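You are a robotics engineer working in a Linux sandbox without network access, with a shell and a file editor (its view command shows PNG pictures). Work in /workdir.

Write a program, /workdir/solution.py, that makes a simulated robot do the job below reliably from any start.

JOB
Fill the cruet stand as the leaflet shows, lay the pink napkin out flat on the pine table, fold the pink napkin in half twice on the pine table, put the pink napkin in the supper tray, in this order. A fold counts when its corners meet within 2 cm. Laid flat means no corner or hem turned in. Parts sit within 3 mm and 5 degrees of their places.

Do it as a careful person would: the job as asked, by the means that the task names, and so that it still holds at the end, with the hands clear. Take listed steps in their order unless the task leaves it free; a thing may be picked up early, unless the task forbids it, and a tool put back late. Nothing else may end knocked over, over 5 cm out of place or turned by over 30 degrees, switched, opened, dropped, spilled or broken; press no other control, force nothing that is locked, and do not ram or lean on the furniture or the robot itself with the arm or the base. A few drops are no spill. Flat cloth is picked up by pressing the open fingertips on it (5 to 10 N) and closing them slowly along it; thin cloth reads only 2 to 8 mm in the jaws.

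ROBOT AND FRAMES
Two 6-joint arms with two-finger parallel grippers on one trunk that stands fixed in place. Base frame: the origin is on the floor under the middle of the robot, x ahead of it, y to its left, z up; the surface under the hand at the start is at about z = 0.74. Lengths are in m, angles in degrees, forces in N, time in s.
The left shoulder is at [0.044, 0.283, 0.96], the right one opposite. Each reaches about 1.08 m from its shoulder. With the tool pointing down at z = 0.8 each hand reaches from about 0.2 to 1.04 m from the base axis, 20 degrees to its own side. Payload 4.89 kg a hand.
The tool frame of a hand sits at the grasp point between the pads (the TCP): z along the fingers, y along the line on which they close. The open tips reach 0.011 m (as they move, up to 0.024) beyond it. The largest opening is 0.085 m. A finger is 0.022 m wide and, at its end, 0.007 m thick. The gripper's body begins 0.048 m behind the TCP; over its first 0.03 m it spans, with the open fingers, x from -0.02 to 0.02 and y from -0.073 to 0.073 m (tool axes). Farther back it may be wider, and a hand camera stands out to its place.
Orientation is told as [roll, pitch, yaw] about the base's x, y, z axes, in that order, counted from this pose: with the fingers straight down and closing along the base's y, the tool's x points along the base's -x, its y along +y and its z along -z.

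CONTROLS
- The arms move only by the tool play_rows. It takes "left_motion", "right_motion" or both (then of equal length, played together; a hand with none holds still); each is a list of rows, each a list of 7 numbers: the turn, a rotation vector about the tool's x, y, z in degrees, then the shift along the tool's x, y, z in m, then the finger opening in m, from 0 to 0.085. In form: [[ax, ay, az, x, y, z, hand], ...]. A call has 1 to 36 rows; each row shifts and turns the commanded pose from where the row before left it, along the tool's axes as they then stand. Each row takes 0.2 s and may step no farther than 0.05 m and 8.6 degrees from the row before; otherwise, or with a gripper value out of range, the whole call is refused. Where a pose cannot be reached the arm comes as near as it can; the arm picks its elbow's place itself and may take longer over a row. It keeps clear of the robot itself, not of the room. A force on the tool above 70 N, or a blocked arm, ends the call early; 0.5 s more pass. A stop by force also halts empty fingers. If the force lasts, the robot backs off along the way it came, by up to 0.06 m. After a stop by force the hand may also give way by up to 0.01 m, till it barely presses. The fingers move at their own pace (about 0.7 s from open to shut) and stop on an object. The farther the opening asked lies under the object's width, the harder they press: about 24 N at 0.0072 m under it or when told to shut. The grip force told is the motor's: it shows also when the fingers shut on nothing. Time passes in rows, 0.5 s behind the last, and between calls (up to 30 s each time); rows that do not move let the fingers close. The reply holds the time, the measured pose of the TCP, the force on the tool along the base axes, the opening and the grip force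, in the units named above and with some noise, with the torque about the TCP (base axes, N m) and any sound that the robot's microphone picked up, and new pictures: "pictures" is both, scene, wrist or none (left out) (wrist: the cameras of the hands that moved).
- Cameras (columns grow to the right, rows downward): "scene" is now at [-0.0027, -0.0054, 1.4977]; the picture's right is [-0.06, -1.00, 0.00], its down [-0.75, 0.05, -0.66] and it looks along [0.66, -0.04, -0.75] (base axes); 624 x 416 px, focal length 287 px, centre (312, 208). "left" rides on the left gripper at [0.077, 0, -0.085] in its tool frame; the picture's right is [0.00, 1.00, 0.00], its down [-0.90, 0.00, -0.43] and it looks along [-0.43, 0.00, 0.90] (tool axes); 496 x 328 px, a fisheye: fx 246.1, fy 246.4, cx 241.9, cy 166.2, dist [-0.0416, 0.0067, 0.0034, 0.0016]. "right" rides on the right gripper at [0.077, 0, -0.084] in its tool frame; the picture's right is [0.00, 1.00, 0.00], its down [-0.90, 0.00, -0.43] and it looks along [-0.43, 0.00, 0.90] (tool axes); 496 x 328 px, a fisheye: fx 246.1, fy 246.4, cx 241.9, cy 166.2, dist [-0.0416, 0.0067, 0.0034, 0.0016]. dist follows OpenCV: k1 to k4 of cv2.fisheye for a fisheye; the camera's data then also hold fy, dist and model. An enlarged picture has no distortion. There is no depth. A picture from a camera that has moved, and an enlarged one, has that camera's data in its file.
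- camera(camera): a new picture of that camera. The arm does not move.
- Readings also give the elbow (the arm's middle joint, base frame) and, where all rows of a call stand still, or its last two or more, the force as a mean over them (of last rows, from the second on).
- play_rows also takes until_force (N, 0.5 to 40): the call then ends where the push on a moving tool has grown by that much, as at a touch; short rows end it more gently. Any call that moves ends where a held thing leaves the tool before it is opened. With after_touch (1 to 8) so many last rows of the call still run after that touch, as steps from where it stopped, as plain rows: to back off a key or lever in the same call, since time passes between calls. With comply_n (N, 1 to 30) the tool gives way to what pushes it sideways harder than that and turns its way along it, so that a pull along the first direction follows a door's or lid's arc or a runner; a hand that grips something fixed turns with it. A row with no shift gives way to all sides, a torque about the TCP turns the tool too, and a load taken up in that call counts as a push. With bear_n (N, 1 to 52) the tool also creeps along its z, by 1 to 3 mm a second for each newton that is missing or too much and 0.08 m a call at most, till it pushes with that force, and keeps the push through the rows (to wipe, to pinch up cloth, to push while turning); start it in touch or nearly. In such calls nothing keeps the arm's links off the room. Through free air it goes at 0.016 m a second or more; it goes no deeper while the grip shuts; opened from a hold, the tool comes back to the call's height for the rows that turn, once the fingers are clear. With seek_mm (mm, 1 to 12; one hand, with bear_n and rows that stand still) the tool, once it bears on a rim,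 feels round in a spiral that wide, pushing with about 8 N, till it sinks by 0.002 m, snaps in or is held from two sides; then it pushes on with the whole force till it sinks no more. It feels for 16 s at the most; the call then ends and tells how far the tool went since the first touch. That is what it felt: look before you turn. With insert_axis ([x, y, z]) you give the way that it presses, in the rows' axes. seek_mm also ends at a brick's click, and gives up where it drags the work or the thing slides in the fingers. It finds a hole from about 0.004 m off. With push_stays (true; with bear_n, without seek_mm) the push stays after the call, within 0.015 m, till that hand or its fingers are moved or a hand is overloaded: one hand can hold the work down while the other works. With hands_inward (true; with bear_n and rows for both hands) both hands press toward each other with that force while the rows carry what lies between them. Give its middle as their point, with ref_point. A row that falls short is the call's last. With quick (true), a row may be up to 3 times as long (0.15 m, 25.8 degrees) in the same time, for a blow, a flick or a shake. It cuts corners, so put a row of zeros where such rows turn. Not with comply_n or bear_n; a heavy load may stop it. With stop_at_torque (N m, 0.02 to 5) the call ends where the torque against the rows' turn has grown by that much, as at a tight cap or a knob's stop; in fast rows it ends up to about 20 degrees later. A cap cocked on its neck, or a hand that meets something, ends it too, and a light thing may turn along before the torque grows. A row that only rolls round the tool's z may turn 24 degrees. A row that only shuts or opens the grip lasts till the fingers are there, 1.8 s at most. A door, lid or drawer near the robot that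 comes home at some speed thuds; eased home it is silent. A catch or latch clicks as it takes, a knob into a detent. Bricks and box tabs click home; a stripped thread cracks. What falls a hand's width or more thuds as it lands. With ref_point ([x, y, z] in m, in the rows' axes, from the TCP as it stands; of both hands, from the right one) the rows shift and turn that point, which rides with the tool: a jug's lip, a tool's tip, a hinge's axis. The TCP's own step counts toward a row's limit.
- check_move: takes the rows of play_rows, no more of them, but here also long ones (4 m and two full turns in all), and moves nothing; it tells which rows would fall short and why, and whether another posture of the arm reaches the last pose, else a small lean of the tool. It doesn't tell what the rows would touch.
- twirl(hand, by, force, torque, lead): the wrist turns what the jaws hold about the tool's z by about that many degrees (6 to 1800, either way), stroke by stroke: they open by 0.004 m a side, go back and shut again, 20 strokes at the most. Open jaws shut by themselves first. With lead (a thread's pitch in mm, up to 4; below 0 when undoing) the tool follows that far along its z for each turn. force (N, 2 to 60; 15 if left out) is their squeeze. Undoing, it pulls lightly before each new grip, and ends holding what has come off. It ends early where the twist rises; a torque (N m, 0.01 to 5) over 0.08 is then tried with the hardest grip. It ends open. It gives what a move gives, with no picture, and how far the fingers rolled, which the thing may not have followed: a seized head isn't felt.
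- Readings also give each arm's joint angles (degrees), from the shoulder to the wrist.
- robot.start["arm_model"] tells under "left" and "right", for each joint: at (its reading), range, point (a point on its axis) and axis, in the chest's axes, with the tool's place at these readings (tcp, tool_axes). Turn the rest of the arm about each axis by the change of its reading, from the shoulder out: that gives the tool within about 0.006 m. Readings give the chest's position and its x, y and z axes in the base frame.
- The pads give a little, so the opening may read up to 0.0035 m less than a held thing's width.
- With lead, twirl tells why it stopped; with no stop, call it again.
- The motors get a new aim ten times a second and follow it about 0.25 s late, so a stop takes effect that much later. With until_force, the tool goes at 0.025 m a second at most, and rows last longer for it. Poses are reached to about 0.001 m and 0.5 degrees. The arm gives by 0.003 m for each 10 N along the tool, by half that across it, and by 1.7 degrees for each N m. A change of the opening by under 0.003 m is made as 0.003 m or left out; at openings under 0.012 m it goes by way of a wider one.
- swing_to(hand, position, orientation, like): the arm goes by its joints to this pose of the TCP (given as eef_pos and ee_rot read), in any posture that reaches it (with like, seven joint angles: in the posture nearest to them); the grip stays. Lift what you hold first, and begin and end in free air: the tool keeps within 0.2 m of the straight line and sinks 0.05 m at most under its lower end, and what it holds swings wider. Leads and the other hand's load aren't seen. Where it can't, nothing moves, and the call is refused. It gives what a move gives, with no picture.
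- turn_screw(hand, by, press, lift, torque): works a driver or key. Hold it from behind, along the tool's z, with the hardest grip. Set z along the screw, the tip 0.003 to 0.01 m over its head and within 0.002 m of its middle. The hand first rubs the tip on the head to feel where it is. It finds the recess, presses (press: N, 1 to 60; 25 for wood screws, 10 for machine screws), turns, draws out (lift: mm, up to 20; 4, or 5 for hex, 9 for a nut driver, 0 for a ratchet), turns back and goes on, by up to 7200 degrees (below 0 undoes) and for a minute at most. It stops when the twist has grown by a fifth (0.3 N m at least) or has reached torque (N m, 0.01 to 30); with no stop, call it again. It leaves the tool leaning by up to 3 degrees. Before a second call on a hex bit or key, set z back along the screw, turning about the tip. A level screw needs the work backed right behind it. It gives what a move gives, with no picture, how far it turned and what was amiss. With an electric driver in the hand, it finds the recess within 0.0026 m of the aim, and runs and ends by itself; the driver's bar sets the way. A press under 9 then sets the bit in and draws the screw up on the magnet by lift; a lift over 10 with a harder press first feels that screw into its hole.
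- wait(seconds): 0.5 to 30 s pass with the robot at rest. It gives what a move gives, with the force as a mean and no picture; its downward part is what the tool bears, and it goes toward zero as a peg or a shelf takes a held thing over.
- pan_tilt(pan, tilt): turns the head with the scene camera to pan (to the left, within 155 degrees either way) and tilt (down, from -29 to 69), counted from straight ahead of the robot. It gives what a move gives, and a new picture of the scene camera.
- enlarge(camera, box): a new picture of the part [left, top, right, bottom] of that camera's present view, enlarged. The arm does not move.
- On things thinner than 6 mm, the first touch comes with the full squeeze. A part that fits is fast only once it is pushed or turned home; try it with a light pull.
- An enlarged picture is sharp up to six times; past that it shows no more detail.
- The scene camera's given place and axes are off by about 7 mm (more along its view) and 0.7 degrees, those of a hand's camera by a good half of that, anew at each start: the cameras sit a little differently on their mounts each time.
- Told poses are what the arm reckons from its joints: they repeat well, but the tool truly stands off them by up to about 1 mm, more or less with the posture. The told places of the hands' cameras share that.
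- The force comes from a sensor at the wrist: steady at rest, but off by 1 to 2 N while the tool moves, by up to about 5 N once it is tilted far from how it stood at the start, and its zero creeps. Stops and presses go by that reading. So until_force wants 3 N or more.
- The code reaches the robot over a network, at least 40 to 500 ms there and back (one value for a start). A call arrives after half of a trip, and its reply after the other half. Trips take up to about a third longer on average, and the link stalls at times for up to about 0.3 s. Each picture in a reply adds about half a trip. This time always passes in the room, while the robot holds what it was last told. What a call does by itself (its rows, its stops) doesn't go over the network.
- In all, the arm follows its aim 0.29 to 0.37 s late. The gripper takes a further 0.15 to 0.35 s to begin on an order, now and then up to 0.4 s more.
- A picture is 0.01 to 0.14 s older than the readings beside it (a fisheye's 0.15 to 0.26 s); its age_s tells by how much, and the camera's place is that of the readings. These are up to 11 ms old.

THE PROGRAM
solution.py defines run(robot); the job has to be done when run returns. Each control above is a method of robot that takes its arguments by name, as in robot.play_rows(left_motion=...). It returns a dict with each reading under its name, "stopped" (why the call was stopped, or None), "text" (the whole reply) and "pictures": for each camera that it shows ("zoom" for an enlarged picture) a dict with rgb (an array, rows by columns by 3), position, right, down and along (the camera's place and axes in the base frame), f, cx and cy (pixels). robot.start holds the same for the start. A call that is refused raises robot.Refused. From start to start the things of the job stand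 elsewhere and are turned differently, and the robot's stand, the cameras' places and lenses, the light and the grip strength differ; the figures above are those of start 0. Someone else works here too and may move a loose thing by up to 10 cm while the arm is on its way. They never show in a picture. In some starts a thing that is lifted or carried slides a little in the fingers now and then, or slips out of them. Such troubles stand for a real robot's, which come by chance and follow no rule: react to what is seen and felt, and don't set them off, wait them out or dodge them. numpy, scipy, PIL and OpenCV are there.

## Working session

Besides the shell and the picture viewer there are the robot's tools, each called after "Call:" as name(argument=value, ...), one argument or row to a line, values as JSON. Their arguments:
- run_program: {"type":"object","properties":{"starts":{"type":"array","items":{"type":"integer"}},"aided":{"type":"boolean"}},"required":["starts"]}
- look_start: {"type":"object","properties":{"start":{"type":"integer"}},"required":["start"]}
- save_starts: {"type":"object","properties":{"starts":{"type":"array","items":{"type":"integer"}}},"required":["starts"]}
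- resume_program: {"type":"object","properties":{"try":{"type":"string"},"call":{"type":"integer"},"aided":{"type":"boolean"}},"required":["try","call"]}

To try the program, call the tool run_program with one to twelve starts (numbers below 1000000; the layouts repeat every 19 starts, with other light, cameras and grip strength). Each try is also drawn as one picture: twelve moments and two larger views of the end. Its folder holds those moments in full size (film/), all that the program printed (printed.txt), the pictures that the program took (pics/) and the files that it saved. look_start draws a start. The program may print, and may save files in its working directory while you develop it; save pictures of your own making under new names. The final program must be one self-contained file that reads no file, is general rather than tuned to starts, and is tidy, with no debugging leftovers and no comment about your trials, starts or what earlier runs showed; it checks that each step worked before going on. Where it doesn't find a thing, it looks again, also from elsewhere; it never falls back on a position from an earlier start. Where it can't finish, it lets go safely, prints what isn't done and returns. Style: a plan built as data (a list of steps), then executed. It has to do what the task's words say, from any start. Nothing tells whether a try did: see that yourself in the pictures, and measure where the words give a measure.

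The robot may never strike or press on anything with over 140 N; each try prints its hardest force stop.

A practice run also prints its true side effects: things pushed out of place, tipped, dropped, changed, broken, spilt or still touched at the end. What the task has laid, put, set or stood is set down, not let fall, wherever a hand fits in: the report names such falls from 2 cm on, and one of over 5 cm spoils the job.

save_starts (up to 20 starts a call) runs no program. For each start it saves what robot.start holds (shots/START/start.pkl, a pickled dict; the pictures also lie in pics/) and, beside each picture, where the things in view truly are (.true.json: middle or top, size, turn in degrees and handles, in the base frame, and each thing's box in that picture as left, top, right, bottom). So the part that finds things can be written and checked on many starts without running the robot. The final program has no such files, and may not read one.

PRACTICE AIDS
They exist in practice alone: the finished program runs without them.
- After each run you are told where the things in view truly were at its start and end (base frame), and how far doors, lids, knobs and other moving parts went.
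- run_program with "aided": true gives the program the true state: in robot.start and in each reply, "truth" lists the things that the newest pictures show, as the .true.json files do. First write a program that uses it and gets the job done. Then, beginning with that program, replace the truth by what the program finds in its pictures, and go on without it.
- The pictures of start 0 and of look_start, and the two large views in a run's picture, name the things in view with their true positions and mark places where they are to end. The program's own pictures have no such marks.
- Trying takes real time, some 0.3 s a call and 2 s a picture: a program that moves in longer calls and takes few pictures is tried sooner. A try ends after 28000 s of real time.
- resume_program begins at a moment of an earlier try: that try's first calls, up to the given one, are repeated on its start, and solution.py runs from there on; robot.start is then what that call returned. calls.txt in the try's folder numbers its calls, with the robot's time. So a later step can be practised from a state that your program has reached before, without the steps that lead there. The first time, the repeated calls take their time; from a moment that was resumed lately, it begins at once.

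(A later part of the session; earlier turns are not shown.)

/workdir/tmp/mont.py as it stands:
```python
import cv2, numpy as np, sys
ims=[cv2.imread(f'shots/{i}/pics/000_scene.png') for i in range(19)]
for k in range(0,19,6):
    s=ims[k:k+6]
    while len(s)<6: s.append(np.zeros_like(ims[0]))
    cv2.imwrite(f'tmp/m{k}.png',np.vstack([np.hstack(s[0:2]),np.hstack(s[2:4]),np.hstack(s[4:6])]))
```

```bash
cd /workdir; cat dev/p3_robot.py dev/p9_plan.py dev/dbg.py dev/xr.py dev/mk.sh dev/lg.sh
```

```text
# ---------------------------------------------------------------- the robot

class Trouble(Exception):
    """A step did not go as meant; the caller looks again and tries anew."""


Pose = namedtuple("Pose", "position axes opening", defaults=(None, None, None))

ROW_TIME, ROWS_PER_CALL, ROW_SHIFT, ROW_TURN = 0.2, 36, 0.048, 8.3
WIDE_OPEN = 0.085
CAMERA_IN_TOOL = np.array([0.077, 0.0, -0.085])
ARM_LENGTH, WRIST_LENGTH, WRIST_AHEAD, WRIST_ASIDE, SHOULDER_ROOM = 0.817, 0.242, 0.1, 0.133, 0.277


def completed(pose, before):
    """The pose with the fields that it leaves open taken from the one before."""
    return Pose(*(old if new is None else new for old, new in zip(before, pose)))


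def fingertip(opening):
    """How far the fingertips reach beyond the TCP."""
    return float(np.interp(opening, [0.0, 0.02, 0.04, 0.06, 0.085], [0.0245, 0.024, 0.022, 0.0185, 0.011]))


def yaw_of(axes):
    return heading(left_of(-axes[:2, 1]))


def raised(pose, height):
    return pose._replace(position=pose.position + [0, 0, height])


def drawn_back(pose):
    return pose._replace(position=pose.position - 0.034 * pose.axes[:, 2])


def reach_to_spare(hand, position, axes=None):
    """How much farther out, or nearer to its own shoulder, the arm could bring this pose; below zero it is out of reach."""
    fingers = np.array([0.0, 0.0, -1.0]) if axes is None else axes[:, 2]
    cramped = distance((position - WRIST_LENGTH * fingers)[:2], [0.044, 0.42 * SIDE[hand]]) - SHOULDER_ROOM
    wrist = np.asarray(position) - (WRIST_LENGTH - 0.1) * fingers - [0.06, 0.42 * SIDE[hand], 0.96]
    out = np.sqrt(max(wrist[:2] @ wrist[:2] - WRIST_ASIDE ** 2, 0.0))
    lean = np.arcsin(np.clip(fingers[:2] @ unit(wrist[:2]), -1, 1))
    out -= WRIST_AHEAD * np.cos(lean) + 0.1 * np.sin(lean)
    up = wrist[2] + 0.1 * np.cos(lean) - WRIST_AHEAD * np.sin(lean)
    return min(ARM_LENGTH - float(np.hypot(out, up)), cramped)


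class Rig:
    """The arms and cameras, with poses in the base frame and pictures that know their mount errors."""

    def __init__(self, robot):
        self.robot = robot
        self.reading = robot.start
        self.errors = {camera: np.zeros(6) for camera in HANDS + ("scene",)}
        self.aim = {hand: self.pose(hand) for hand in HANDS}
        self.lens = dict(robot.start["pictures"])

    def pose(self, hand):
        roll, pitch, yaw = self.reading[f"{hand}_ee_rot"]
        return Pose(np.array(self.reading[f"{hand}_eef_pos"], float), tool_axes(yaw, pitch, roll),
                    min(self.width(hand), WIDE_OPEN))

    def tips(self, hand):
        """Where the shut fingertips are aimed."""
        return self.aim[hand].position + self.aim[hand].axes[:, 2] * fingertip(0.0)

    def width(self, hand):
        return float(self.reading[f"{hand}_gripper_width"])

    def arm_solids(self, hand):
        """The arm's links as convex sets of points."""
        model = self.robot.start["arm_model"][hand]
        turn, shift, joints = np.eye(3), np.array(self.reading["chest position"], float), []
        for point, axis, at, now in zip(model["point"], model["axis"], model["at"], self.reading[f"{hand}_joint angles"]):
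            joints.append(shift + turn @ point)
            swing = turn_about(axis, now - at)
            shift, turn = joints[-1] - turn @ swing @ point, turn @ swing
        pose = self.pose(hand)
        chain = [joints[3], joints[4], joints[5], pose.position - WRIST_LENGTH * pose.axes[:, 2], pose.position - 0.15 * pose.axes[:, 2]]
        ball = np.array([unit(way) for way in itertools.product((-1, 0, 1), repeat=3) if any(way)]) * 0.07
        return [np.vstack([a + ball, b + ball]) for a, b in zip(chain, chain[1:])]

    def move(self, paths, speed=0.24, rest=0, **options):
        """Lead each hand through its list of poses (a field left None stays), all hands in step.

        rest adds so many still rows. Returns why the move was stopped, or None.
        """
        aims = {hand: self.aim[hand] for hand in paths}
        steps = []
        for targets in zip(*paths.values()):
            ends = {hand: completed(target, aims[hand]) for hand, target in zip(paths, targets)}
            turns = {hand: Rotation.from_matrix(aims[hand].axes.T @ ends[hand].axes).as_rotvec() for hand in paths}
            count = int(np.ceil(max(
                max(distance(aims[hand].position, ends[hand].position) / min(speed * ROW_TIME, ROW_SHIFT),
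                    np.degrees(np.linalg.norm(turns[hand])) / ROW_TURN, 1) for hand in paths) - 1e-6))
            for part in np.arange(1, count + 1) / count:
                steps.append({hand: Pose(aims[hand].position + part * (ends[hand].position - aims[hand].position),
                                         aims[hand].axes @ Rotation.from_rotvec(part * turns[hand]).as_matrix(),
                                         ends[hand].opening) for hand in paths})
            aims = ends
        steps += [aims] * rest
        for first in range(0, len(steps), ROWS_PER_CALL):
            stopped = self._play(steps[first:first + ROWS_PER_CALL], options)
            if stopped:
                return stopped
        return None

    def _play(self, steps, options):
        motions = {}
        for hand in steps[0]:
            rows = motions[f"{hand}_motion"] = []
            for step in steps:
                before, after = self.aim[hand], step[hand]
                turn = Rotation.from_matrix(before.axes.T @ after.axes).as_rotvec(degrees=True)
                shift = before.axes.T @ (after.position - before.position)
                rows.append([round(float(value), 6) for value in (*turn, *shift, after.opening)])
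                self.aim[hand] = after
        self.reading = self.robot.play_rows(**motions, **options)
        stopped = self.reading["stopped"]
        for hand in steps[0]:
            short = distance(self.pose(hand).position, self.aim[hand].position) > 0.012
            if short and not stopped and "bear_n" not in options:
                stopped = f"the {hand} hand fell short"
        if stopped or "bear_n" in options:
            self.take_bearings(steps[0])
        return stopped

    def take_bearings(self, hands):
        """Reckon the next moves from where these hands are measured to be."""
        for hand in hands:
            self.aim[hand] = self.pose(hand)._replace(opening=self.aim[hand].opening)

    def go(self, paths, **options):
        """A move that has to reach its end."""
        stopped = self.move(paths, **options)
        if stopped:
            raise Trouble(stopped)

    def lift(self, paths, **options):
        """A move up from what was pressed on. The push falling away may stop it once, as if a load had gone."""
        if self.move(paths, **options):
            self.go(paths, **options)

    def settle(self, hands, rest=1):
        """Take out what is left between the aimed and the measured poses of hands in free air."""
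        goals = {hand: self.aim[hand] for hand in hands}
        self.take_bearings(hands)
        self.go({hand: [goal] for hand, goal in goals.items()}, rest=rest)

    def grip(self, openings, **options):
        return self.move({hand: [Pose(opening=opening)] for hand, opening in openings.items()}, **options)

    def let_go(self, hands, opening):
        """Open the fingers and draw them back along their own line."""
        self.grip({hand: opening for hand in hands})
        self.lift({hand: [drawn_back(self.aim[hand])] for hand in hands}, speed=0.06)

    def turn_head(self, pan, tilt):
        self.reading = self.robot.pan_tilt(pan=pan, tilt=tilt)
        self.lens["scene"] = self.reading["pictures"]["scene"]

    def picture(self, camera):
        self.lens[camera] = self.robot.camera(camera=camera)["pictures"][camera]
        return View(self.lens[camera], self.errors[camera])

    def camera_now(self, camera):
        """The camera as it stands now, for aiming; its picture is an old one."""
        lens = dict(self.lens[camera])
        if camera in HANDS:
            start = self.robot.start
            roll, pitch, yaw = start[f"{camera}_ee_rot"]
            pose, lens = self.pose(camera), dict(start["pictures"][camera])
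            turn = pose.axes @ tool_axes(yaw, pitch, roll).T
            lens["position"] = pose.position + turn @ np.subtract(lens["position"], start[f"{camera}_eef_pos"])
            lens.update({key: turn @ np.asarray(lens[key]) for key in ("right", "down", "along")})
        return View(lens, self.errors[camera])

    def close_up(self, camera, points):
        """An enlarged picture that holds these points."""
        view = self.camera_now(camera)
        pixels = view.project(np.reshape(points, (-1, 3)))
        low = np.clip(np.floor(pixels.min(0)) - 2, 0, view.size - 24)
        high = np.clip(np.ceil(pixels.max(0)) + 2, low + 24, view.size)
        reply = self.robot.enlarge(camera=camera, box=[int(value) for value in (*low, *high)])
        return View(reply["pictures"]["zoom"], self.errors[camera])


def box_around(centre, reach, height=0.0):
    """The corners of an upright box on the table."""
    corners = np.asarray(centre)[:2] + np.array([[1, 1], [1, -1], [-1, -1], [-1, 1]]) * reach
    return np.vstack([at_height(corners, 0.0), at_height(corners, height)])


# ---------------------------------------------------------------- the plan

# A step raises Trouble unless it sees that it has worked. It is then tried again; if the napkin is Spoilt, from FRESH_START on.
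Step = namedtuple("Step", "words action arguments", defaults=((),))

FRESH_START = Step("make room for the napkin", make_room)
PLAN = [
    Step("look over the table", survey),
    *(Step(f"set the {name} in its place in the cruet stand", seat_part, (name,)) for name in PARTS),
    FRESH_START,
    Step("lay the napkin out flat", spread_napkin),
    Step("fold the napkin in half", first_fold),
    Step("fold the napkin in half again", second_fold),
    Step("turn the napkin's open corner to the table's edge", turn_corner_to_edge),
    Step("put the tray back, if it was moved aside", put_tray_back),
    Step("put the napkin in the tray", put_in_tray),
]
TRIES = 6


def free_hands(scene):
    """Set down what the hands hold, and take them out of the way."""
    rig = scene.rig
    rig.take_bearings(HANDS)
    shut = [hand for hand in HANDS if rig.aim[hand].opening == 0]
    if scene.hold and scene.hold.lasts(rig):
        set_on_table(scene, rig.aim[scene.hold.hand].axes)
    elif shut:
        if scene.bed and any(rig.width(hand) > EMPTY_JAWS and rig.tips(hand)[2] > TABLE_Z + 0.05 for hand in shut):
            draw_onto_bed(scene, shut)
        rig.let_go(shut, min(max(map(rig.width, shut)) + 0.025, WIDE_OPEN))
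    scene.hold = None
    scene.park()


def carry_out(scene, plan):
    """Execute the steps in their order. Returns those that are not done."""
    index, failures, troubled = 0, Counter(), False
    while index < len(plan) and max(failures.values(), default=0) < TRIES:
        step = plan[index]
        note("STEP", step.words)
        try:
            if troubled:
                free_hands(scene)
            if troubled and index:
                scene.look_over("stand", "tray")
            step.action(scene, *step.arguments)
            index, troubled = index + 1, False
        except (Trouble, scene.rig.robot.Refused) as trouble:
            print(f"Could not {step.words}: {trouble}.")
            failures[step.words] += 1
            index, troubled = plan.index(FRESH_START) if isinstance(trouble, Spoilt) else index, True
    return plan[index:]


def run(robot):
    scene = Scene(Rig(robot))
    undone = carry_out(scene, PLAN)
    for tidy_up in (free_hands, put_tray_back):
        try:
            tidy_up(scene)
        except (Trouble, robot.Refused) as trouble:
            print(f"Could not tidy up: {trouble}.")
    print("Not done: " + "; ".join(step.words for step in undone) + "." if undone else "The job is done.")


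# ======== dev only
import time as _t, json as _j, pickle as _p, traceback as _tb
_log=open('log.txt','w'); _t0=_t.time(); _S={'clock':0,'n':0,'truth':{}}
np.set_printoptions(precision=4,suppress=True,linewidth=200)
def _f(x): return f'{x:.4g}' if isinstance(x,float) else str(x)
def note(*a):
    _log.write(f"[{_S['n']} {_t.time()-_t0:.0f}s sim{_S['clock']:.0f}] "+' '.join(_f(x) for x in a)+'\n'); _log.flush()
_print=print
def print(*a): note('PRINT',*a); _print(*a)
def keep(name,rgb): cv2.imwrite(f"k{_S['n']:03d}_{name}.jpg",np.clip(rgb,0,255).astype(np.uint8)[...,::-1])
def truth(name): return _S['truth'].get(name)
def _take(r):
    t=r.get('truth')
    if t:
        for x in (t['things'] if isinstance(t,dict) else t): _S['truth'].setdefault(x['name'],{}).update(x)
class _Spy:
    def __init__(s,r): s._r=r; s.start=r.start; s.Refused=r.Refused; s._c=open('moves.txt','w'); _take(r.start); _j.dump(r.start.get('truth'),open('truth.json','w'))
    def __getattr__(s,k):
        def call(**kw):
            r=getattr(s._r,k)(**kw); _S['n']+=1; _S['clock']=r.get('clock',_S['clock']); _take(r)
            hs=[h for h in HANDS if h+'_motion' in kw or k=='wait'] if k!='check_move' else []
            s._c.write(f"{_S['n']} t{_S['clock']} {k} "+' '.join(f'{a}={len(b) if a.endswith("motion") else b}' for a,b in kw.items())+' '+' '.join(f"{h[0].upper()} {r[h+'_eef_pos']} {r[h+'_ee_rot']} F{r[h+'_contact_force']} w{r[h+'_gripper_width']} g{r[h+'_grip_force']}" for h in hs)+f" {r.get('stopped') or ''}\n"); s._c.flush()
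            if k=='play_rows' and 'last_text' not in _S: _S['last_text']=1; s._c.write(r['text']+'\n'+str(list(r))+'\n')
            if r.get('stopped') or 'sound' in r.get('text','').lower(): note('  stop',r.get('stopped'),[l for l in r['text'].split('\n') if 'sound' in l.lower()])
            return r
        return call
_run=run
_init=Scene.__init__
def _init2(s,rig): _init(s,rig); _S['scene']=s
Scene.__init__=_init2
def run(robot):
    try: _run(_Spy(robot))
    except Exception: note('CRASH',_tb.format_exc()); _print('CRASH')
    s=_S['scene']; _p.dump(dict(errors=s.rig.errors,table=tuple(s.table),wood=s.wood,**{k:getattr(s,k) and tuple(getattr(s,k)) for k in ('leaflet','tray','stand','bed','tray_home')},seated=s.seated,open_way=s.open_way,loose={k:tuple(v) for k,v in s.loose.items()}),open('state.pkl','wb')); note('END')
import os as _os
START=int(_os.getcwd().split('start')[-1]) if 'start' in _os.getcwd() else -1
note('cwd',_os.getcwd())
def show_cloth(view,c):
    if c is None: note('CLOTH none'); return
    n=truth('pink napkin') or {}
    im=np.ascontiguousarray(view.from_above(c.grid,0.002)[0]); px=lambda p:tuple(np.round(c.grid.pixels(p)).astype(int))
    for p in c.outline[::6]: cv2.circle(im,px(p),0,(0,0,255),-1)
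    for k in c.corners: cv2.line(im,px(k.tip),px(k.tip+0.012*k.inward),(0,120,0),1)
    for p in n.get('own_corners',[]): cv2.circle(im,px(np.array(p)),4,(255,0,0),1)
    im=np.ascontiguousarray(im[::-1,::-1]); H,W=im.shape[:2]
    for k in c.corners: x,y=px(k.tip-0.018*k.inward); cv2.putText(im,f'{k.merit:.2f}',(W-x-15,H-y+4),0,0.45,(0,0,0),1,cv2.LINE_AA)
    keep('cloth',im); note('CLOTH area',c.area/0.09,'open',n.get('lies_open'),'top',n.get('top_z'),mm(np.array(n.get('own_corners',[[0,0,0]]))-[0,0,0.74]),'gaps',_gaps(n))
def snapshot(scene,xy,h,hands=False):
    scene.rig.close_up('scene',box_around(xy,0.2,h))
    if hands:
        for hand in HANDS: scene.rig.picture(hand)
def jaws(scene,hands):
    for hand in hands:
        p=scene.rig.pose(hand); t=p.position+p.axes[:,2]*0.024
        v=scene.rig.close_up(hand,[t+d for d in box_corners((-0.035,0.035),(-0.035,0.035),(-0.02,0.02))]); keep('jaw'+hand[0],v.rgb)
def mm(v): return np.round(np.asarray(v)*1000).astype(int).tolist()
def _gaps(n):
    if 'own_corners' not in n: return ''
    c=np.array(n['own_corners']); return mm(np.linalg.norm(c[:,None]-c,axis=-1)[np.triu_indices(4,1)])
def show_corner(view,grid,patch,corner,found):
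    im=np.ascontiguousarray(cv2.resize(view.from_above(grid,0.002)[0],None,fx=2,fy=2)); px=lambda p:tuple(np.round(2*grid.pixels(p)+0.5).astype(int))
    if patch is not None:
        for p in patch.outline[::4]: cv2.circle(im,px(p),0,(0,0,255),-1)
    cv2.circle(im,px(corner.tip),3,(255,255,0),1)
    if found: cv2.line(im,px(found.tip),px(found.tip+0.012*found.inward),(0,120,0),1)
    c=np.array((truth('pink napkin') or {}).get('own_corners',[[0,0,0]]))
    for p in c: cv2.circle(im,px(p),4,(255,0,0),1)
    keep('corner',im[::-1,::-1]); near=c[np.linalg.norm(c[:,:2]-corner.tip,axis=1)<0.045]
    note('  corner seen-expected',found and mm(found.tip-corner.tip),'true-expected',mm(near-[*corner.tip,0.74]))
def gauge(scene,tag):
    if truth('pink napkin'):
        scene.rig.robot.enlarge(camera='scene',box=[200,100,460,300]); n=truth('pink napkin'); note('  TRUE',tag,mm(np.array(n['own_corners'])-[0,0,0.74]),'gaps',_gaps(n),'top',n['top_z'],'tips',[mm(p.position+p.axes[:,2]*0.0245-[0,0,0.74]) for p in map(scene.rig.pose,HANDS)])
def resumed(robot,base):
    rig=Rig.__new__(Rig); rig.robot=robot; rig.reading=robot.start
    st=_p.load(open(f'/workdir/runs/{base}/state.pkl','rb')); rig.errors=st['errors']
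    robot.start=dict(_p.load(open('/workdir/shots/%d/start.pkl'%(START%19),'rb')))
    rig.reading=robot.wait(seconds=0.5); robot.start.update({k:v for k,v in rig.reading.items() if k!='pictures'})
    robot.start['pictures']={c:robot.camera(camera=c)['pictures'][c] for c in ('scene','left','right')}
    rig.aim={h:rig.pose(h) for h in HANDS}; rig.lens=dict(robot.start['pictures'])
    scene=Scene(rig); scene.table=Frame(*st['table']); scene.wood=st['wood']
    for k in ('leaflet','tray','stand','bed'): setattr(scene,k,st[k] and Frame(*st[k]))
    scene.seated=list(st['seated']); scene.open_way=st.get('open_way')
    c=scene.table.corners(TABLE_HALF); scene.grid=Grid(c.min(0),c.max(0),0.004)
    return scene
#!/bin/sh
cd /workdir; cat dev/p[0-9]_*.py dev/dbg.py "$@" > solution.py; python3 -c "import ast;ast.parse(open('/workdir/solution.py').read())"
#!/bin/sh
# usage: lg.sh run start [grep-v pattern]
grep -v "held\|cwd\|  stop stopped in row .* the force on the tool changed${3:+\|$3}" /workdir/runs/$1_start$2/log.txt | sed 's/Corner(tip=array//g; s/inward=array//g; s/merit=//g; s/np.float64//g; s/\([0-9]\.[0-9][0-9][0-9]\)[0-9]*/\1/g; s/, /,/g; s/ sim[0-9]*\]/]/' | cut -c1-${W:-200}
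```

```bash
cd /workdir; cat dev/p1_views.py dev/p5_scene.py
```

```text
"""Fill the cruet stand, then spread the napkin, fold it twice and put it in the tray.

The job is the list PLAN at the end of this file. Lengths are in m, angles in degrees and
forces in N, all in the robot's base frame unless a name says otherwise.
"""
import itertools
from collections import Counter, namedtuple

import cv2
import numpy as np
from scipy import ndimage
from scipy.optimize import least_squares, minimize
from scipy.spatial.transform import Rotation

TABLE_Z = 0.74
HANDS = ("left", "right")
SIDE = {"left": 1, "right": -1}


# ---------------------------------------------------------------- geometry

def unit(vector):
    vector = np.asarray(vector, float)
    return vector / max(np.linalg.norm(vector), 1e-12)


def distance(a, b):
    return float(np.linalg.norm(np.subtract(a, b)))


def heading(vector):
    return float(np.degrees(np.arctan2(vector[1], vector[0])))


def direction(angle):
    return np.array([np.cos(np.radians(angle)), np.sin(np.radians(angle))])


def left_of(vector):
    return np.array([-vector[1], vector[0]])


def wrap(angle, period=360.0):
    return (angle + period / 2) % period - period / 2


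def at_height(xy, height):
    """The point (or points) at this height over the table."""
    xy = np.asarray(xy, float)[..., :2]
    return np.concatenate([xy, np.broadcast_to(TABLE_Z + np.asarray(height), xy.shape[:-1])[..., None]], -1)


def box_corners(x, y, z):
    return np.array(list(itertools.product(x, y, z)), float)


def turn_about(axis, angle):
    return Rotation.from_rotvec(unit(axis) * angle, degrees=True).as_matrix()


def halfway_between(first, second):
    return first @ Rotation.from_rotvec(Rotation.from_matrix(first.T @ second).as_rotvec() / 2).as_matrix()


def tool_axes(yaw=0.0, pitch=0.0, roll=0.0):
    """The tool's axes as columns; all zero is fingers down, closing along y."""
    return Rotation.from_euler("xyz", [roll, pitch, yaw], degrees=True).as_matrix() @ np.diag([-1.0, 1.0, -1.0])


def disc(radius):
    size = 2 * max(int(round(radius)), 0) + 1
    return cv2.getStructuringElement(cv2.MORPH_ELLIPSE, (size, size))


def morph(mask, operation, radius):
    return cv2.morphologyEx(mask.astype(np.uint8), operation, disc(radius)) > 0


def sample(image, pixels, outside=0):
    """The image's values at pixels (column, row) of any shape."""
    pixels = np.asarray(pixels, np.float32)
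    flat = pixels.reshape(-1, 2)
    padded = np.concatenate([flat, np.zeros((-len(flat) % 1024, 2), np.float32)]).reshape(-1, 1024, 2)
    values = cv2.remap(image, padded, None, cv2.INTER_LINEAR, borderValue=(outside,) * 4)
    return values.reshape(-1, *image.shape[2:])[:len(flat)].reshape(*pixels.shape[:-1], *image.shape[2:])


class Grid:
    """A map of a part of the table: rows go along x, columns along y."""

    def __init__(self, low, high, cell):
        self.low, self.cell = np.asarray(low, float), cell
        self.shape = tuple(np.ceil((np.asarray(high) - self.low) / cell).astype(int))
        self.xy = self.low + np.moveaxis(np.indices(self.shape), 0, -1) * cell

    @classmethod
    def around(cls, centre, reach, cell):
        return cls(np.subtract(centre[:2], reach), np.add(centre[:2], reach), cell)

    def pixels(self, xy):
        return ((np.asarray(xy)[..., :2] - self.low) / self.cell)[..., ::-1]

    def places(self, pixels):
        return self.low + np.asarray(pixels, float)[..., ::-1] * self.cell

    def polygon(self, corners):
        mask = np.zeros(self.shape, np.uint8)
        cv2.fillPoly(mask, [np.round(self.pixels(corners) * 16).astype(np.int32)], 1, shift=4)
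        return mask > 0


class View:
    """A picture with its camera; error is the mount's (rotation vector, shift) in the camera's axes."""

    def __init__(self, picture, error=np.zeros(6)):
        self.picture = picture
        self.rgb = np.asarray(picture["rgb"], np.float32)
        told = Rotation.from_matrix(np.column_stack([picture[k] for k in ("right", "down", "along")])).as_matrix()
        self.axes = told @ Rotation.from_rotvec(error[:3]).as_matrix()
        self.position = np.asarray(picture["position"], float) + told @ error[3:]
        self.focal = np.array([picture["f"], picture.get("fy") or picture["f"]], float)
        self.centre = np.array([picture["cx"], picture["cy"]], float) - 0.5
        self.fisheye = picture["dist"] if picture.get("model") == "fisheye" else None
        self.size = np.array(self.rgb.shape[1::-1])

    def _bend(self, angle):
        return angle * (1 + sum(k * angle ** (2 * i + 2) for i, k in enumerate(self.fisheye)))

    def project(self, points):
        local = (np.asarray(points, float) - self.position) @ self.axes
        if self.fisheye is None:
            return self.centre + self.focal * local[..., :2] / np.maximum(local[..., 2:], 1e-4)
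        aside = np.maximum(np.linalg.norm(local[..., :2], axis=-1, keepdims=True), 1e-9)
        angle = np.arctan2(aside, local[..., 2:])
        return self.centre + self.focal * local[..., :2] / aside * self._bend(angle)

    def rays(self, pixels):
        flat = (np.asarray(pixels, float) - self.centre) / self.focal
        if self.fisheye is not None:
            bent = np.maximum(np.linalg.norm(flat, axis=-1, keepdims=True), 1e-9)
            angles = np.linspace(0, 1.5, 600)
            flat = flat / bent * np.tan(np.interp(bent, self._bend(angles), angles))
        return np.concatenate([flat, np.ones_like(flat[..., :1])], -1) @ self.axes.T

    def on_level(self, pixels, height=0.0):
        """Where the pixels' rays meet the level at this height over the table."""
        rays = self.rays(pixels)
        reach = (TABLE_Z + height - self.position[2]) / np.minimum(rays[..., 2:], -1e-3)
        return (self.position + rays * reach)[..., :2]

    def shows(self, points, margin=2):
        pixels = self.project(points)
        inside = np.all((pixels >= margin) & (pixels <= self.size - 1 - margin), -1)
        if self.fisheye is not None:
            inside &= np.linalg.norm((pixels - self.centre) / self.focal, axis=-1) < 0.95
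        return inside

    def from_above(self, grid, height=0.0, image=None):
        """The picture laid onto the grid, and which cells it covers."""
        points = at_height(grid.xy, height)
        return sample(self.rgb if image is None else image, self.project(points)), self.shows(points)


# ---------------------------------------------------------------- the hand among the things

def hand_boxes(opening):
    """Fingers, gripper, camera and wrist as boxes in the tool's frame: ranges of x, y and z."""
    tip, gap = fingertip(opening), opening / 2
    fingers = [((-half, half), (side * gap, side * (gap + thick)), reach) for side in (-1, 1)
               for half, thick, reach in ((0.011, 0.0075, (tip - 0.038, tip)), (0.014, 0.03, (-0.045, tip - 0.036)))]
    span = 0.056 + 0.2 * opening
    return fingers + [((-0.02, 0.02), (-span, span), (-0.078, -0.045)), ((-0.04, 0.04), (-0.063, 0.063), (-0.15, -0.078)),
                      ((0.04, 0.1), (-0.022, 0.022), (-0.12, -0.068)), ((-0.05, 0.05), (-0.05, 0.05), (-0.3, -0.15))]


def hand_solids(pose, oversize):
    boxes = [box_corners(*box) for box in hand_boxes(pose.opening)]
    return [pose.position + (box + oversize * np.sign(box - box.mean(0))) @ pose.axes.T for box in boxes]


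def finger_solids(pose):
    """What of the hand its own camera sees."""
    return hand_solids(pose, 0.0015)[:5]


def hand_points(pose):
    """Points on the hand's underside."""
    upright = pose.axes[2, 2] < -0.85
    points = [box_corners(*(np.linspace(*span, int(abs(span[1] - span[0]) / 0.012) + 2) for span in (x, y)),
                          z[1:] if upright else np.linspace(*z, 3)) for x, y, z in hand_boxes(pose.opening)]
    return pose.position + np.vstack(points) @ pose.axes.T


def room_left(points, posts):
    """The least gap between the points and upright posts, each (x, y, radius, top over the table)."""
    posts = posts[np.all((posts[:, :2] > points[:, :2].min(0) - 0.1) & (posts[:, :2] < points[:, :2].max(0) + 0.1), 1)]
    aside = np.linalg.norm(points[:, None, :2] - posts[:, :2], axis=-1) - posts[:, 2]
    return float(np.min(np.maximum(aside, points[:, 2:] - TABLE_Z - posts[:, 3]), initial=0.06))


def posts_at(places, radius, top):
    places = np.reshape(places, (-1, 2))
    return np.column_stack([places, np.full(len(places), radius), np.full(len(places), top)])


def part_posts(shape, stance):
    if stance.lies():
        radius, length = shape.profile[1][0], shape.profile[-1][1]
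        return posts_at(stance.foot[:2] + np.outer(np.linspace(0.01, length - 0.01, 6), stance.axes[:2, 2]), radius + 0.002, 2 * radius)
    return np.vstack([posts_at(stance.foot[:2], radius, stance.foot[2] - TABLE_Z + height) for radius, height in shape.profile[1:]])


def tray_posts(tray):
    corners = tray.corners(TRAY_HALF - 0.005)
    return np.vstack([posts_at(np.linspace(a, b, 24), 0.007, TRAY_RIM) for a, b in zip(corners, np.roll(corners, 1, 0))])


class Scene:
    """What is known of the table and the things on it."""

    def __init__(self, rig):
        self.rig = rig
        self.wood = {}                                  # the table's colour in each hand's camera
        self.table = self.grid = self.leaflet = self.stand = None
        self.tray = self.tray_home = None               # it has a home while it stands aside
        self.loose = {}                                 # the stances of the parts on the table
        self.ruled_out = {name: [] for name in PARTS}   # stances that a closer look has not borne out
        self.hold = None                                # the part that is in the fingers
        self.seated = []                                # the parts that are in their places
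        self.cloth = np.empty((0, 2))                   # points that the napkin covers
        self.bed = None                                 # the frame at the table's edge where it is spread and folded
        self.open_way = None                            # from its middle to where its four corners come together

    def posts(self, without=(), cloth=True):
        """All that stands on the table, as posts."""
        posts = [posts_at(self.cloth if cloth else [], 0.008, 0.04)]
        stances = dict(self.loose)
        if self.stand:
            stances.update({name: Stance(foot_in(self.stand, name)) for name in self.seated})
            block = box_corners(np.linspace(-0.115, 0.115, 17), (-0.026, 0.0, 0.026), [0])[:, :2]
            handle = np.linspace([-HANDLE_HALF, HANDLE_ROW], [HANDLE_HALF, HANDLE_ROW], 11)
            posts += [posts_at(self.stand.to_base(block), 0.011, STAND_TOP), posts_at(self.stand.to_base(handle), 0.0035, HANDLE_TOP)]
        posts += [part_posts(PARTS[name].shape, stance) for name, stance in stances.items() if name not in without]
        if self.tray:
            posts.append(tray_posts(self.tray))
        if self.leaflet:
            for top in np.linspace(0.03, LEAFLET_TOP, 7):
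                row = np.linspace([-LEAFLET_HALF, LEAFLET_LEAN * top], [LEAFLET_HALF, LEAFLET_LEAN * top], 22)
                posts.append(posts_at(self.leaflet.to_base(row), 0.012, top))
            posts.append(posts_at(self.leaflet.to_base(box_corners((-0.17, 0.0, 0.17), (0.14, 0.18), [0])[:, :2]), 0.05, LEAFLET_TOP))
        return np.vstack(posts)

    def is_open_table(self, xy, margin=0.0):
        """Which places lie on the table's top and not behind the leaflet, as the scene camera sees it."""
        inside = self.table.holds(xy, TABLE_HALF - margin)
        if self.leaflet:
            camera = self.leaflet.to_local(self.rig.camera_now("scene").position)
            local = self.leaflet.to_local(xy)
            crossing = camera[0] + (local[..., 0] - camera[0]) * -camera[1] / np.maximum(local[..., 1] - camera[1], 1e-3)
            inside &= ~((local[..., 1] > -0.005 - margin) & (np.abs(crossing) < LEAFLET_HALF + 0.02 + margin))
        return inside

    def travel(self, goals, load=0.0):
        """Bring hands to poses over the table, round the leaflet and each other; load is how far what they hold hangs under the TCP."""
        posts = self.posts()
        starts = {hand: self.rig.aim[hand] for hand in goals}
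        goals = {hand: completed(goal, starts[hand]) for hand, goal in goals.items()}
        apart = sum(SIDE[hand] * (starts[hand].position[1] + goals[hand].position[1]) / 2 for hand in goals)
        aside = max(0.3 - apart, 0.0) / 2 if len(goals) > 1 else 0.0

        def route(hand, back):
            start, goal = starts[hand], goals[hand]
            halfway = turn_about([0, 0, 1], (yaw_of(goal.axes) - yaw_of(start.axes)) / 2) @ start.axes
            top = max(start.position[2], goal.position[2])
            ends = [np.append(pose.position[:2], top) for pose in (start, goal)]
            ends = [end if reach_to_spare(hand, end, pose.axes) > 0.003 else pose.position for end, pose in zip(ends, (start, goal))]
            middle = np.append((ends[0] + ends[1])[:2] / 2 + [-back, aside * SIDE[hand]], top)
            return [start._replace(position=ends[0]), Pose(middle, halfway, goal.opening), goal._replace(position=ends[1]), goal]

        def room(path):
            between = [a._replace(position=a.position + part * (b.position - a.position), axes=(a, b)[part > 0.5].axes)
                       for a, b in zip(path[:2], path[1:3]) for part in (0.2, 0.4, 0.6, 0.8, 1.0)][:-1]
            return min(0.015, *(room_left(np.vstack([hand_points(pose), pose.position - [0, 0, load]]), posts) for pose in between))

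        self.rig.go({hand: max((route(hand, back) for back in (0.0, 0.08, 0.16, 0.3)), key=room) for hand in goals}, rest=2)
        self.rig.take_bearings(goals)

    def lift_hands(self, hands):
        """Raise the hands over all that stands on the table but the leaflet, and turn the fingers straight down."""
        aims = {hand: self.rig.aim[hand] for hand in hands}
        self.rig.move({hand: [Pose(at_height(aim.position, max(aim.position[2] - TABLE_Z, 0.16)), tool_axes(yaw_of(aim.axes)))]
                       for hand, aim in aims.items()})

    def park(self, hands=HANDS):
        """Take the hands out of the scene camera's view of the table."""
        places = {hand: np.array([0.4, 0.54 * SIDE[hand], 1.1]) for hand in hands}
        away = [hand for hand in hands if distance(self.rig.pose(hand).position, places[hand]) > 0.02]
        if away:
            self.lift_hands(away)
            self.travel({hand: Pose(places[hand], tool_axes()) for hand in away})

    def find_table(self):
        self.park()
        for pan, tilt in ((None, None), (0, 46), (0, 35), (20, 46), (-20, 46)):
            if pan is not None:
                self.rig.turn_head(pan, tilt)
            view = self.rig.picture("scene")
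            self.table = find_table(view)
            if self.table and view.shows(at_height(self.table.corners(TABLE_HALF), 0.0), 8).all():
                break
        if not self.table:
            raise Trouble("the pine table is not in sight")
        corners = self.table.corners(TABLE_HALF)
        self.grid = Grid(corners.min(0), corners.max(0), 0.004)

    def calibrate(self):
        """Learn how the cameras sit on their mounts, from pictures of the table's grain out of many poses."""
        rig, pictures = self.rig, {hand: [] for hand in HANDS}
        for yaw, height, ahead in ((0, 0.28, -0.14), (70, 0.21, -0.11), (0, 0.16, -0.09), (-70, 0.21, -0.17)):
            self.travel({hand: Pose(at_height(self.table.to_base([ahead, 0.05 + 0.27 * SIDE[hand]]), height),
                                    tool_axes(yaw, 10), WIDE_OPEN) for hand in HANDS})
            for hand in HANDS:
                pictures[hand].append((hand, rig.picture(hand).picture))
        self.park()
        overhead = [("scene", view.picture) for view in self.scene_views()]
        corners = self.table.corners(TABLE_HALF - 0.01)
        grid = Grid(corners.min(0), corners.max(0), 0.002)
        for hand in HANDS:
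            rig.errors, _ = align_on_grain(pictures[hand], rig.errors, [hand], grid)
        rig.errors, agreement = align_on_grain(pictures["left"] + pictures["right"] + overhead, rig.errors, [*HANDS, "scene"], grid)
        if agreement < 0.8:
            raise Trouble("the cameras' pictures of the table do not agree")
        views = {hand: [View(picture, rig.errors[hand]) for _, picture in pictures[hand]] for hand in HANDS}
        self.wood = {hand: wood_colour(np.array([log_colours(view.rgb[::4, ::4]) for view in views[hand]])) for hand in HANDS}
        table = fit_table(views["left"] + views["right"], self.table)
        if not table:
            raise Trouble("the table's near edge is not in sight")
        self.table = table

    def scene_views(self):
        return [self.rig.close_up("scene", box_around(self.table.to_base([0.0, across]), (TABLE_HALF[0], 0.24), 0.05))
                for across in (0.42, 0.0, -0.42)]

    def hand_sight(self, hand, view):
        """This view of the hand's camera, sorted by colour, without the fingers."""
        fingers = covered_by(view, finger_solids(self.rig.pose(hand)))
        return Sight([view], [colour_shares(view, self.wood[hand])]).without(lambda _: fingers)

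    def sight_from_above(self):
        """The table as the hands' cameras see it from several places over it."""
        sight = Sight([])
        for ahead, across in ((-0.24, 0.42), (-0.24, 0.17), (-0.02, 0.17), (-0.02, 0.42)):
            self.travel({hand: Pose(at_height(self.table.to_base([ahead, across * SIDE[hand]]), 0.31), tool_axes(), WIDE_OPEN) for hand in HANDS})
            for hand in HANDS:
                sight += self.hand_sight(hand, self.rig.picture(hand))
        self.park()
        return sight

    def look_over(self, *wanted):
        """Find all things anew with the scene camera. What is wanted and not seen is then sought with the hands' cameras."""
        self.park()
        sight, known = Sight(self.scene_views()), self.stand
        self.leaflet = find_leaflet(sight, self.grid) or self.leaflet
        self.stand, self.tray, self.loose, self.cloth = None, None, {}, np.empty((0, 2))
        self.take_in(sight)
        if self.missing(wanted):
            self.ruled_out.update({name: [] for name in self.missing(wanted) if name in PARTS})
            self.take_in(self.sight_from_above())
        if known and self.stand and self.stand.is_near(known, 0.01, 6):
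            self.stand = known
        if self.missing(wanted):
            raise Trouble(f"the {self.missing(wanted)[0]} is nowhere to be seen")

    def missing(self, wanted):
        found = {"stand": self.stand, "tray": self.tray, "napkin": len(self.cloth), **self.loose}
        return [name for name in wanted if not found.get(name)]

    def take_in(self, sight):
        """Add what this sight shows to the things found so far."""
        allowed = self.is_open_table(self.grid.xy)
        self.tray = self.tray or find_tray(sight, self.grid)
        self.stand = self.stand or find_stand(sight, self.grid, allowed, self.seated)
        if self.stand:
            sight = sight.without(lambda view: covered_by(view, [stand_block(self.stand), *stand_contents(self.stand, self.seated)]))
        for name in self.missing(set(PARTS) - set(self.seated)):
            stance = find_part(sight, self.grid, allowed, name, self.ruled_out[name])
            if stance:
                self.loose[name] = stance
        cloth = None if len(self.cloth) else cloth_mask(sight, self.grid, 0.015, allowed)
        if cloth is not None:
            self.cloth = self.grid.xy[::3, ::3][cloth[::3, ::3]]
            for stance in self.loose.values():
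                self.cloth = self.cloth[np.linalg.norm(self.cloth - stance.foot[:2], axis=1) > 0.03]


def survey(scene):
    scene.find_table()
    scene.calibrate()
    scene.look_over("stand", "tray", "napkin", *PARTS)
```

```bash
cd /workdir; cat dev/x12.py; cat dev/e10.py; ls runs | tail -20; nproc; free -g
```

```text
def put_in_tray(scene):
    rig, bed, hand = scene.rig, scene.bed, "right"
    cloth = find_folded(scene, 2)
    corners = cloth.quad_corners()
    corner = corners[2]
    centre = cloth.quad().mean(0)
    half = distance(centre, corner.tip)
    start = Frame(centre, heading(centre - corner.tip))
    goal = Frame(bed.to_base([half - 0.034, -0.05]), bed.yaw)
    note('turn', start, goal)
    slide(scene, {hand: ([0.0, 0.0], tool_axes(-90), WIDE_OPEN)}, start, goal, None, 0.004)
    gauge(scene, "slid")
    axes = across_edge(hand)
    scoop(scene, {hand: -0.05}, {hand: axes})
    rig.go({hand: [posed(bed, [0.0, -0.05], 0.06, axes, -20), posed(bed, [0.08, -0.05], 0.23, axes, 0)]}, speed=0.12)
    check_held(rig, [hand])
    gauge(scene, "lifted")
    rig.picture(hand)
    tray = Frame(scene.tray.centre, wrap(scene.tray.yaw, 180) + 45)
    LAY = ((-0.15, 0.225, 0), (-0.11, 0.18, 10), (-0.04, 0.115, 25), (0.03, 0.055, 40), (0.075, 0.016, 40))
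    path = [posed(tray, [-along, 0.0], TRAY_FLOOR + height, axes, -lean) for along, height, lean in LAY]
    note([reach_to_spare(hand, p.position, p.axes) for p in path])
    rig.go({hand: [path[0]]}, speed=0.15, rest=3)
    gauge(scene, "hanging")
    rig.go({hand: path[1:3]}, speed=0.07, rest=1)
    gauge(scene, "half")
    rig.go({hand: path[3:]}, speed=0.07, rest=1)
    gauge(scene, "laid")
    let_go(scene, [hand], 0.028)
    scene.park()
    cloth = look_at_napkin(scene, tray.centre)
    cloth.is_folded(2)
def _run(robot):
    scene=resumed(robot,'042_start%d'%START)
    try: put_in_tray(scene)
    except Trouble as t: print(t)
exec(open('/workdir/dev/lay.py').read().split("if __name__")[0])
class S:
    def posts(s,cloth=False): return tray_posts(s.tray)
for i in range(19):
    d=layout(i); s=S(); t=d['supper tray']
    yaw=t['yaw']+ (90 if t['size'][0]<t['size'][1] else 0)
    s.tray=Frame(np.array(t['centre'][:2]),wrap(yaw,180)); hand=tray_hand(s)
    p=laying_path(s,hand,across_edge(hand))
    print(i,mm(s.tray.centre),s.tray.yaw,hand,'yaw',round(yaw_of(p[0].axes)),[mm(reach_to_spare(hand,q.position,q.axes)) for q in p],[mm(room_left(hand_points(q),s.posts())) for q in p], round(np.degrees(np.arccos(-p[0].axes[2,2]))))
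040_start2
040_start5
040_start6
040_start8
041_start5
042_start0
042_start1
042_start12
042_start16
042_start5
042_start7
043_start7
044_start7
045_start7
046_start0
046_start1
046_start12
046_start16
046_start5
046_start7
2
               total        used        free      shared  buff/cache   available
Mem:               3           0           3           0           0           3
Swap:              0           0           0
```

```bash
cd /workdir; for s in 0 1 5 7 12 16; do echo == $s; ls runs/046_start$s/k*_cloth.jpg | xargs -n1 basename | cut -c2-4 | tr '\n' ' '; echo; done; grep -h "stop" runs/046_start*/log.txt | sed 's/^\[[^]]*\] *//; s/[0-9.]\+/N/g' | sort | uniq -c | sort -rn | head -20; grep -n "\.lift(" dev/p*.py; cat dev/dv.py dev/ds.py dev/mont.py
```

```text
== 0
101 102 105 106 107 108 110 111 113 114 115 116 195 204 230 248 264 288 312 336 339 369 372 420 423 467 470 510 519 531 537 551 560 576 582 606 630 633 679 682 730 741 755 764 780 804 807 845 848 896 899 929 932 971 985 994 
== 1
181 190 206 230 233 279 282 313 316 330 333 360 
== 5
181 190 215 235 255 272 292 311 
== 7
184 193 209 233 236 266 269 300 303 316 319 338 
== 12
181 190 215 235 244 253 262 273 
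== 16
211 220 236 245 261 281 294 307 320 333 
     54 stop stopped in row N (left hand): the force on the tool changed by as much as was asked; the commanded pose now lies on the row's line, as far along as the tool got []
      8 stop stopped in row N (right hand): the held thing left the tool; the commanded pose is now the measured one []
      8 stop stopped in row N (right hand): the force on the tool changed by as much as was asked; the commanded pose now lies on the row's line, as far along as the tool got []
      2 stop stopped in row N (left hand): the held thing left the tool; the commanded pose is now the measured one []
      2 PRINT Could not make room for the napkin: stopped in row N (right hand): the held thing left the tool; the commanded pose is now the measured oneN
      1 stop stopped in row N (right hand): the force on the tool passed its limit at N N (the readings are from after the stop); the commanded pose is now the measured one []
      1 PRINT Could not set the oil bottle in its place in the cruet stand: stopped in row N (left hand): the held thing left the tool; the commanded pose is now the measured oneN
      1 PRINT Could not put the tray back, if it was moved aside: stopped in row N (right hand): the held thing left the tool; the commanded pose is now the measured oneN
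      1 PRINT Could not lay the napkin out flat: stopped in row N (right hand): the force on the tool passed its limit at N N (the readings are from after the stop); the commanded pose is now the measured oneN
dev/p3_robot.py:159:        self.lift({hand: [drawn_back(self.aim[hand])] for hand in hands}, speed=0.06)
dev/p6_cruet.py:265:    rig.lift({hand: [Pose(at_height(rig.aim[hand].position, LOOK_HEIGHT + 0.01))]}, speed=0.12)
dev/p8_napkin.py:90:        rig.lift({hand: [Pose(at_height(rig.aim[hand].position, 0.05))]}, speed=0.06)
dev/p8_napkin.py:127:    rig.lift(in_step([poses(1, 0.06)]))
import sys,glob,json,time,os,pickle
for f in sorted(glob.glob('/workdir/dev/p[0-9]_*.py')): exec(compile(open(f).read(),f,'exec'))
np.set_printoptions(precision=4,suppress=True,linewidth=160)
def load(f):
    p=json.load(open(f[:-3]+'json')); p['rgb']=cv2.imread(f)[...,::-1].copy(); return p
def save(f,rgb): cv2.imwrite(f,np.clip(rgb,0,255).astype(np.uint8)[...,::-1])
def things(f):
    t=json.load(open(f)); t=t['things'] if isinstance(t,dict) else t
    d={}
    for x in t: d.setdefault(x['name'],{}).update(x)
    return d
def note(*a): print(*a)
def keep(name,rgb): save(f'/workdir/tmp/{name}.png',rgb)
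def draw_cloth(view,c,extra=()):
    im=np.ascontiguousarray(view.from_above(c.grid,0.002)[0]); px=lambda p:tuple(np.round(c.grid.pixels(p)).astype(int))
    for p in c.outline[::4]: cv2.circle(im,px(p),0,(0,0,255),-1)
    for k in c.corners: cv2.line(im,px(k.tip),px(k.tip+0.02*k.inward),(0,120,0),1)
    for p in extra: cv2.circle(im,px(np.array(p)),3,(255,0,0),1)
    im=np.ascontiguousarray(im[::-1,::-1]); H,W=im.shape[:2]
    for k in c.corners: x,y=px(k.tip-0.012*k.inward); cv2.putText(im,f'{k.merit:.2f}',(W-x-15,H-y+4),0,0.45,(0,0,0),1,cv2.LINE_AA)
    return im
def mm(v): return np.round(np.asarray(v)*1000).astype(int).tolist()
exec(open('/workdir/dev/dv.py').read())
def triplets(run):
    fs=sorted(glob.glob(f'/workdir/runs/{run}/pics/*_zoom.png')); out=[]
    num=lambda f:int(os.path.basename(f).split('_')[0])
    js=[json.load(open(f[:-3]+'json')) for f in fs]
    i=0
    while i+2<len(fs):
        if num(fs[i+2])-num(fs[i])==2 and all(j['position'][2]>1.4 for j in js[i:i+3]) and js[i]['cx']>js[i+1]['cx']>js[i+2]['cx'] and js[i]['cx']>500 and js[i+2]['cx']<150:
            out.append(fs[i:i+3]); i+=3
        else: i+=1
    return out
class FakeRig:
    def __init__(s,errors,pic): s.errors=errors; s.pic=pic
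    def camera_now(s,c): return View(s.pic,s.errors['scene'])
def offline(run,k):
    st=pickle.load(open(f'/workdir/runs/{run}/state.pkl','rb'))
    pics=[load(f) for f in triplets(run)[k]]
    scene=Scene(FakeRig(st['errors'],pics[1])); scene.table=Frame(*st['table'])
    c=scene.table.corners(TABLE_HALF); scene.grid=Grid(c.min(0),c.max(0),0.004)
    return scene,Sight([View(p,st['errors']['scene']) for p in pics]),st
def zoom_of(run,n):
    ns=[int(l.split()[0]) for l in open(f'/workdir/runs/{run}/moves.txt') if ' enlarge ' in l and l[0].isdigit()]
    fs=sorted(glob.glob(f'/workdir/runs/{run}/pics/*_zoom.png'))
    return fs[ns.index(n)] if n in ns and len(fs)==len(ns) else None
import cv2,sys,numpy as np,glob,os
# usage: mont.py out cols width files...
out,cols,w=sys.argv[1],int(sys.argv[2]),int(sys.argv[3]); fs=sys.argv[4:]
ims=[]
for f in fs:
    i=cv2.imread(f); i=cv2.resize(i,(w,int(i.shape[0]*w/i.shape[1])),interpolation=cv2.INTER_AREA)
    t=os.path.basename(f)[:-4]
    cv2.putText(i,t,(3,12),0,0.42,(0,0,0),3); cv2.putText(i,t,(3,12),0,0.42,(0,255,255),1); ims.append(i)
rows=[]
for k in range(0,len(ims),cols):
    s=ims[k:k+cols]; h=max(i.shape[0] for i in s); R=np.zeros((h,w*cols,3),np.uint8)
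    for j,i in enumerate(s): R[:i.shape[0],j*w:(j+1)*w]=i
    rows.append(R)
cv2.imwrite(out,np.vstack(rows))
```

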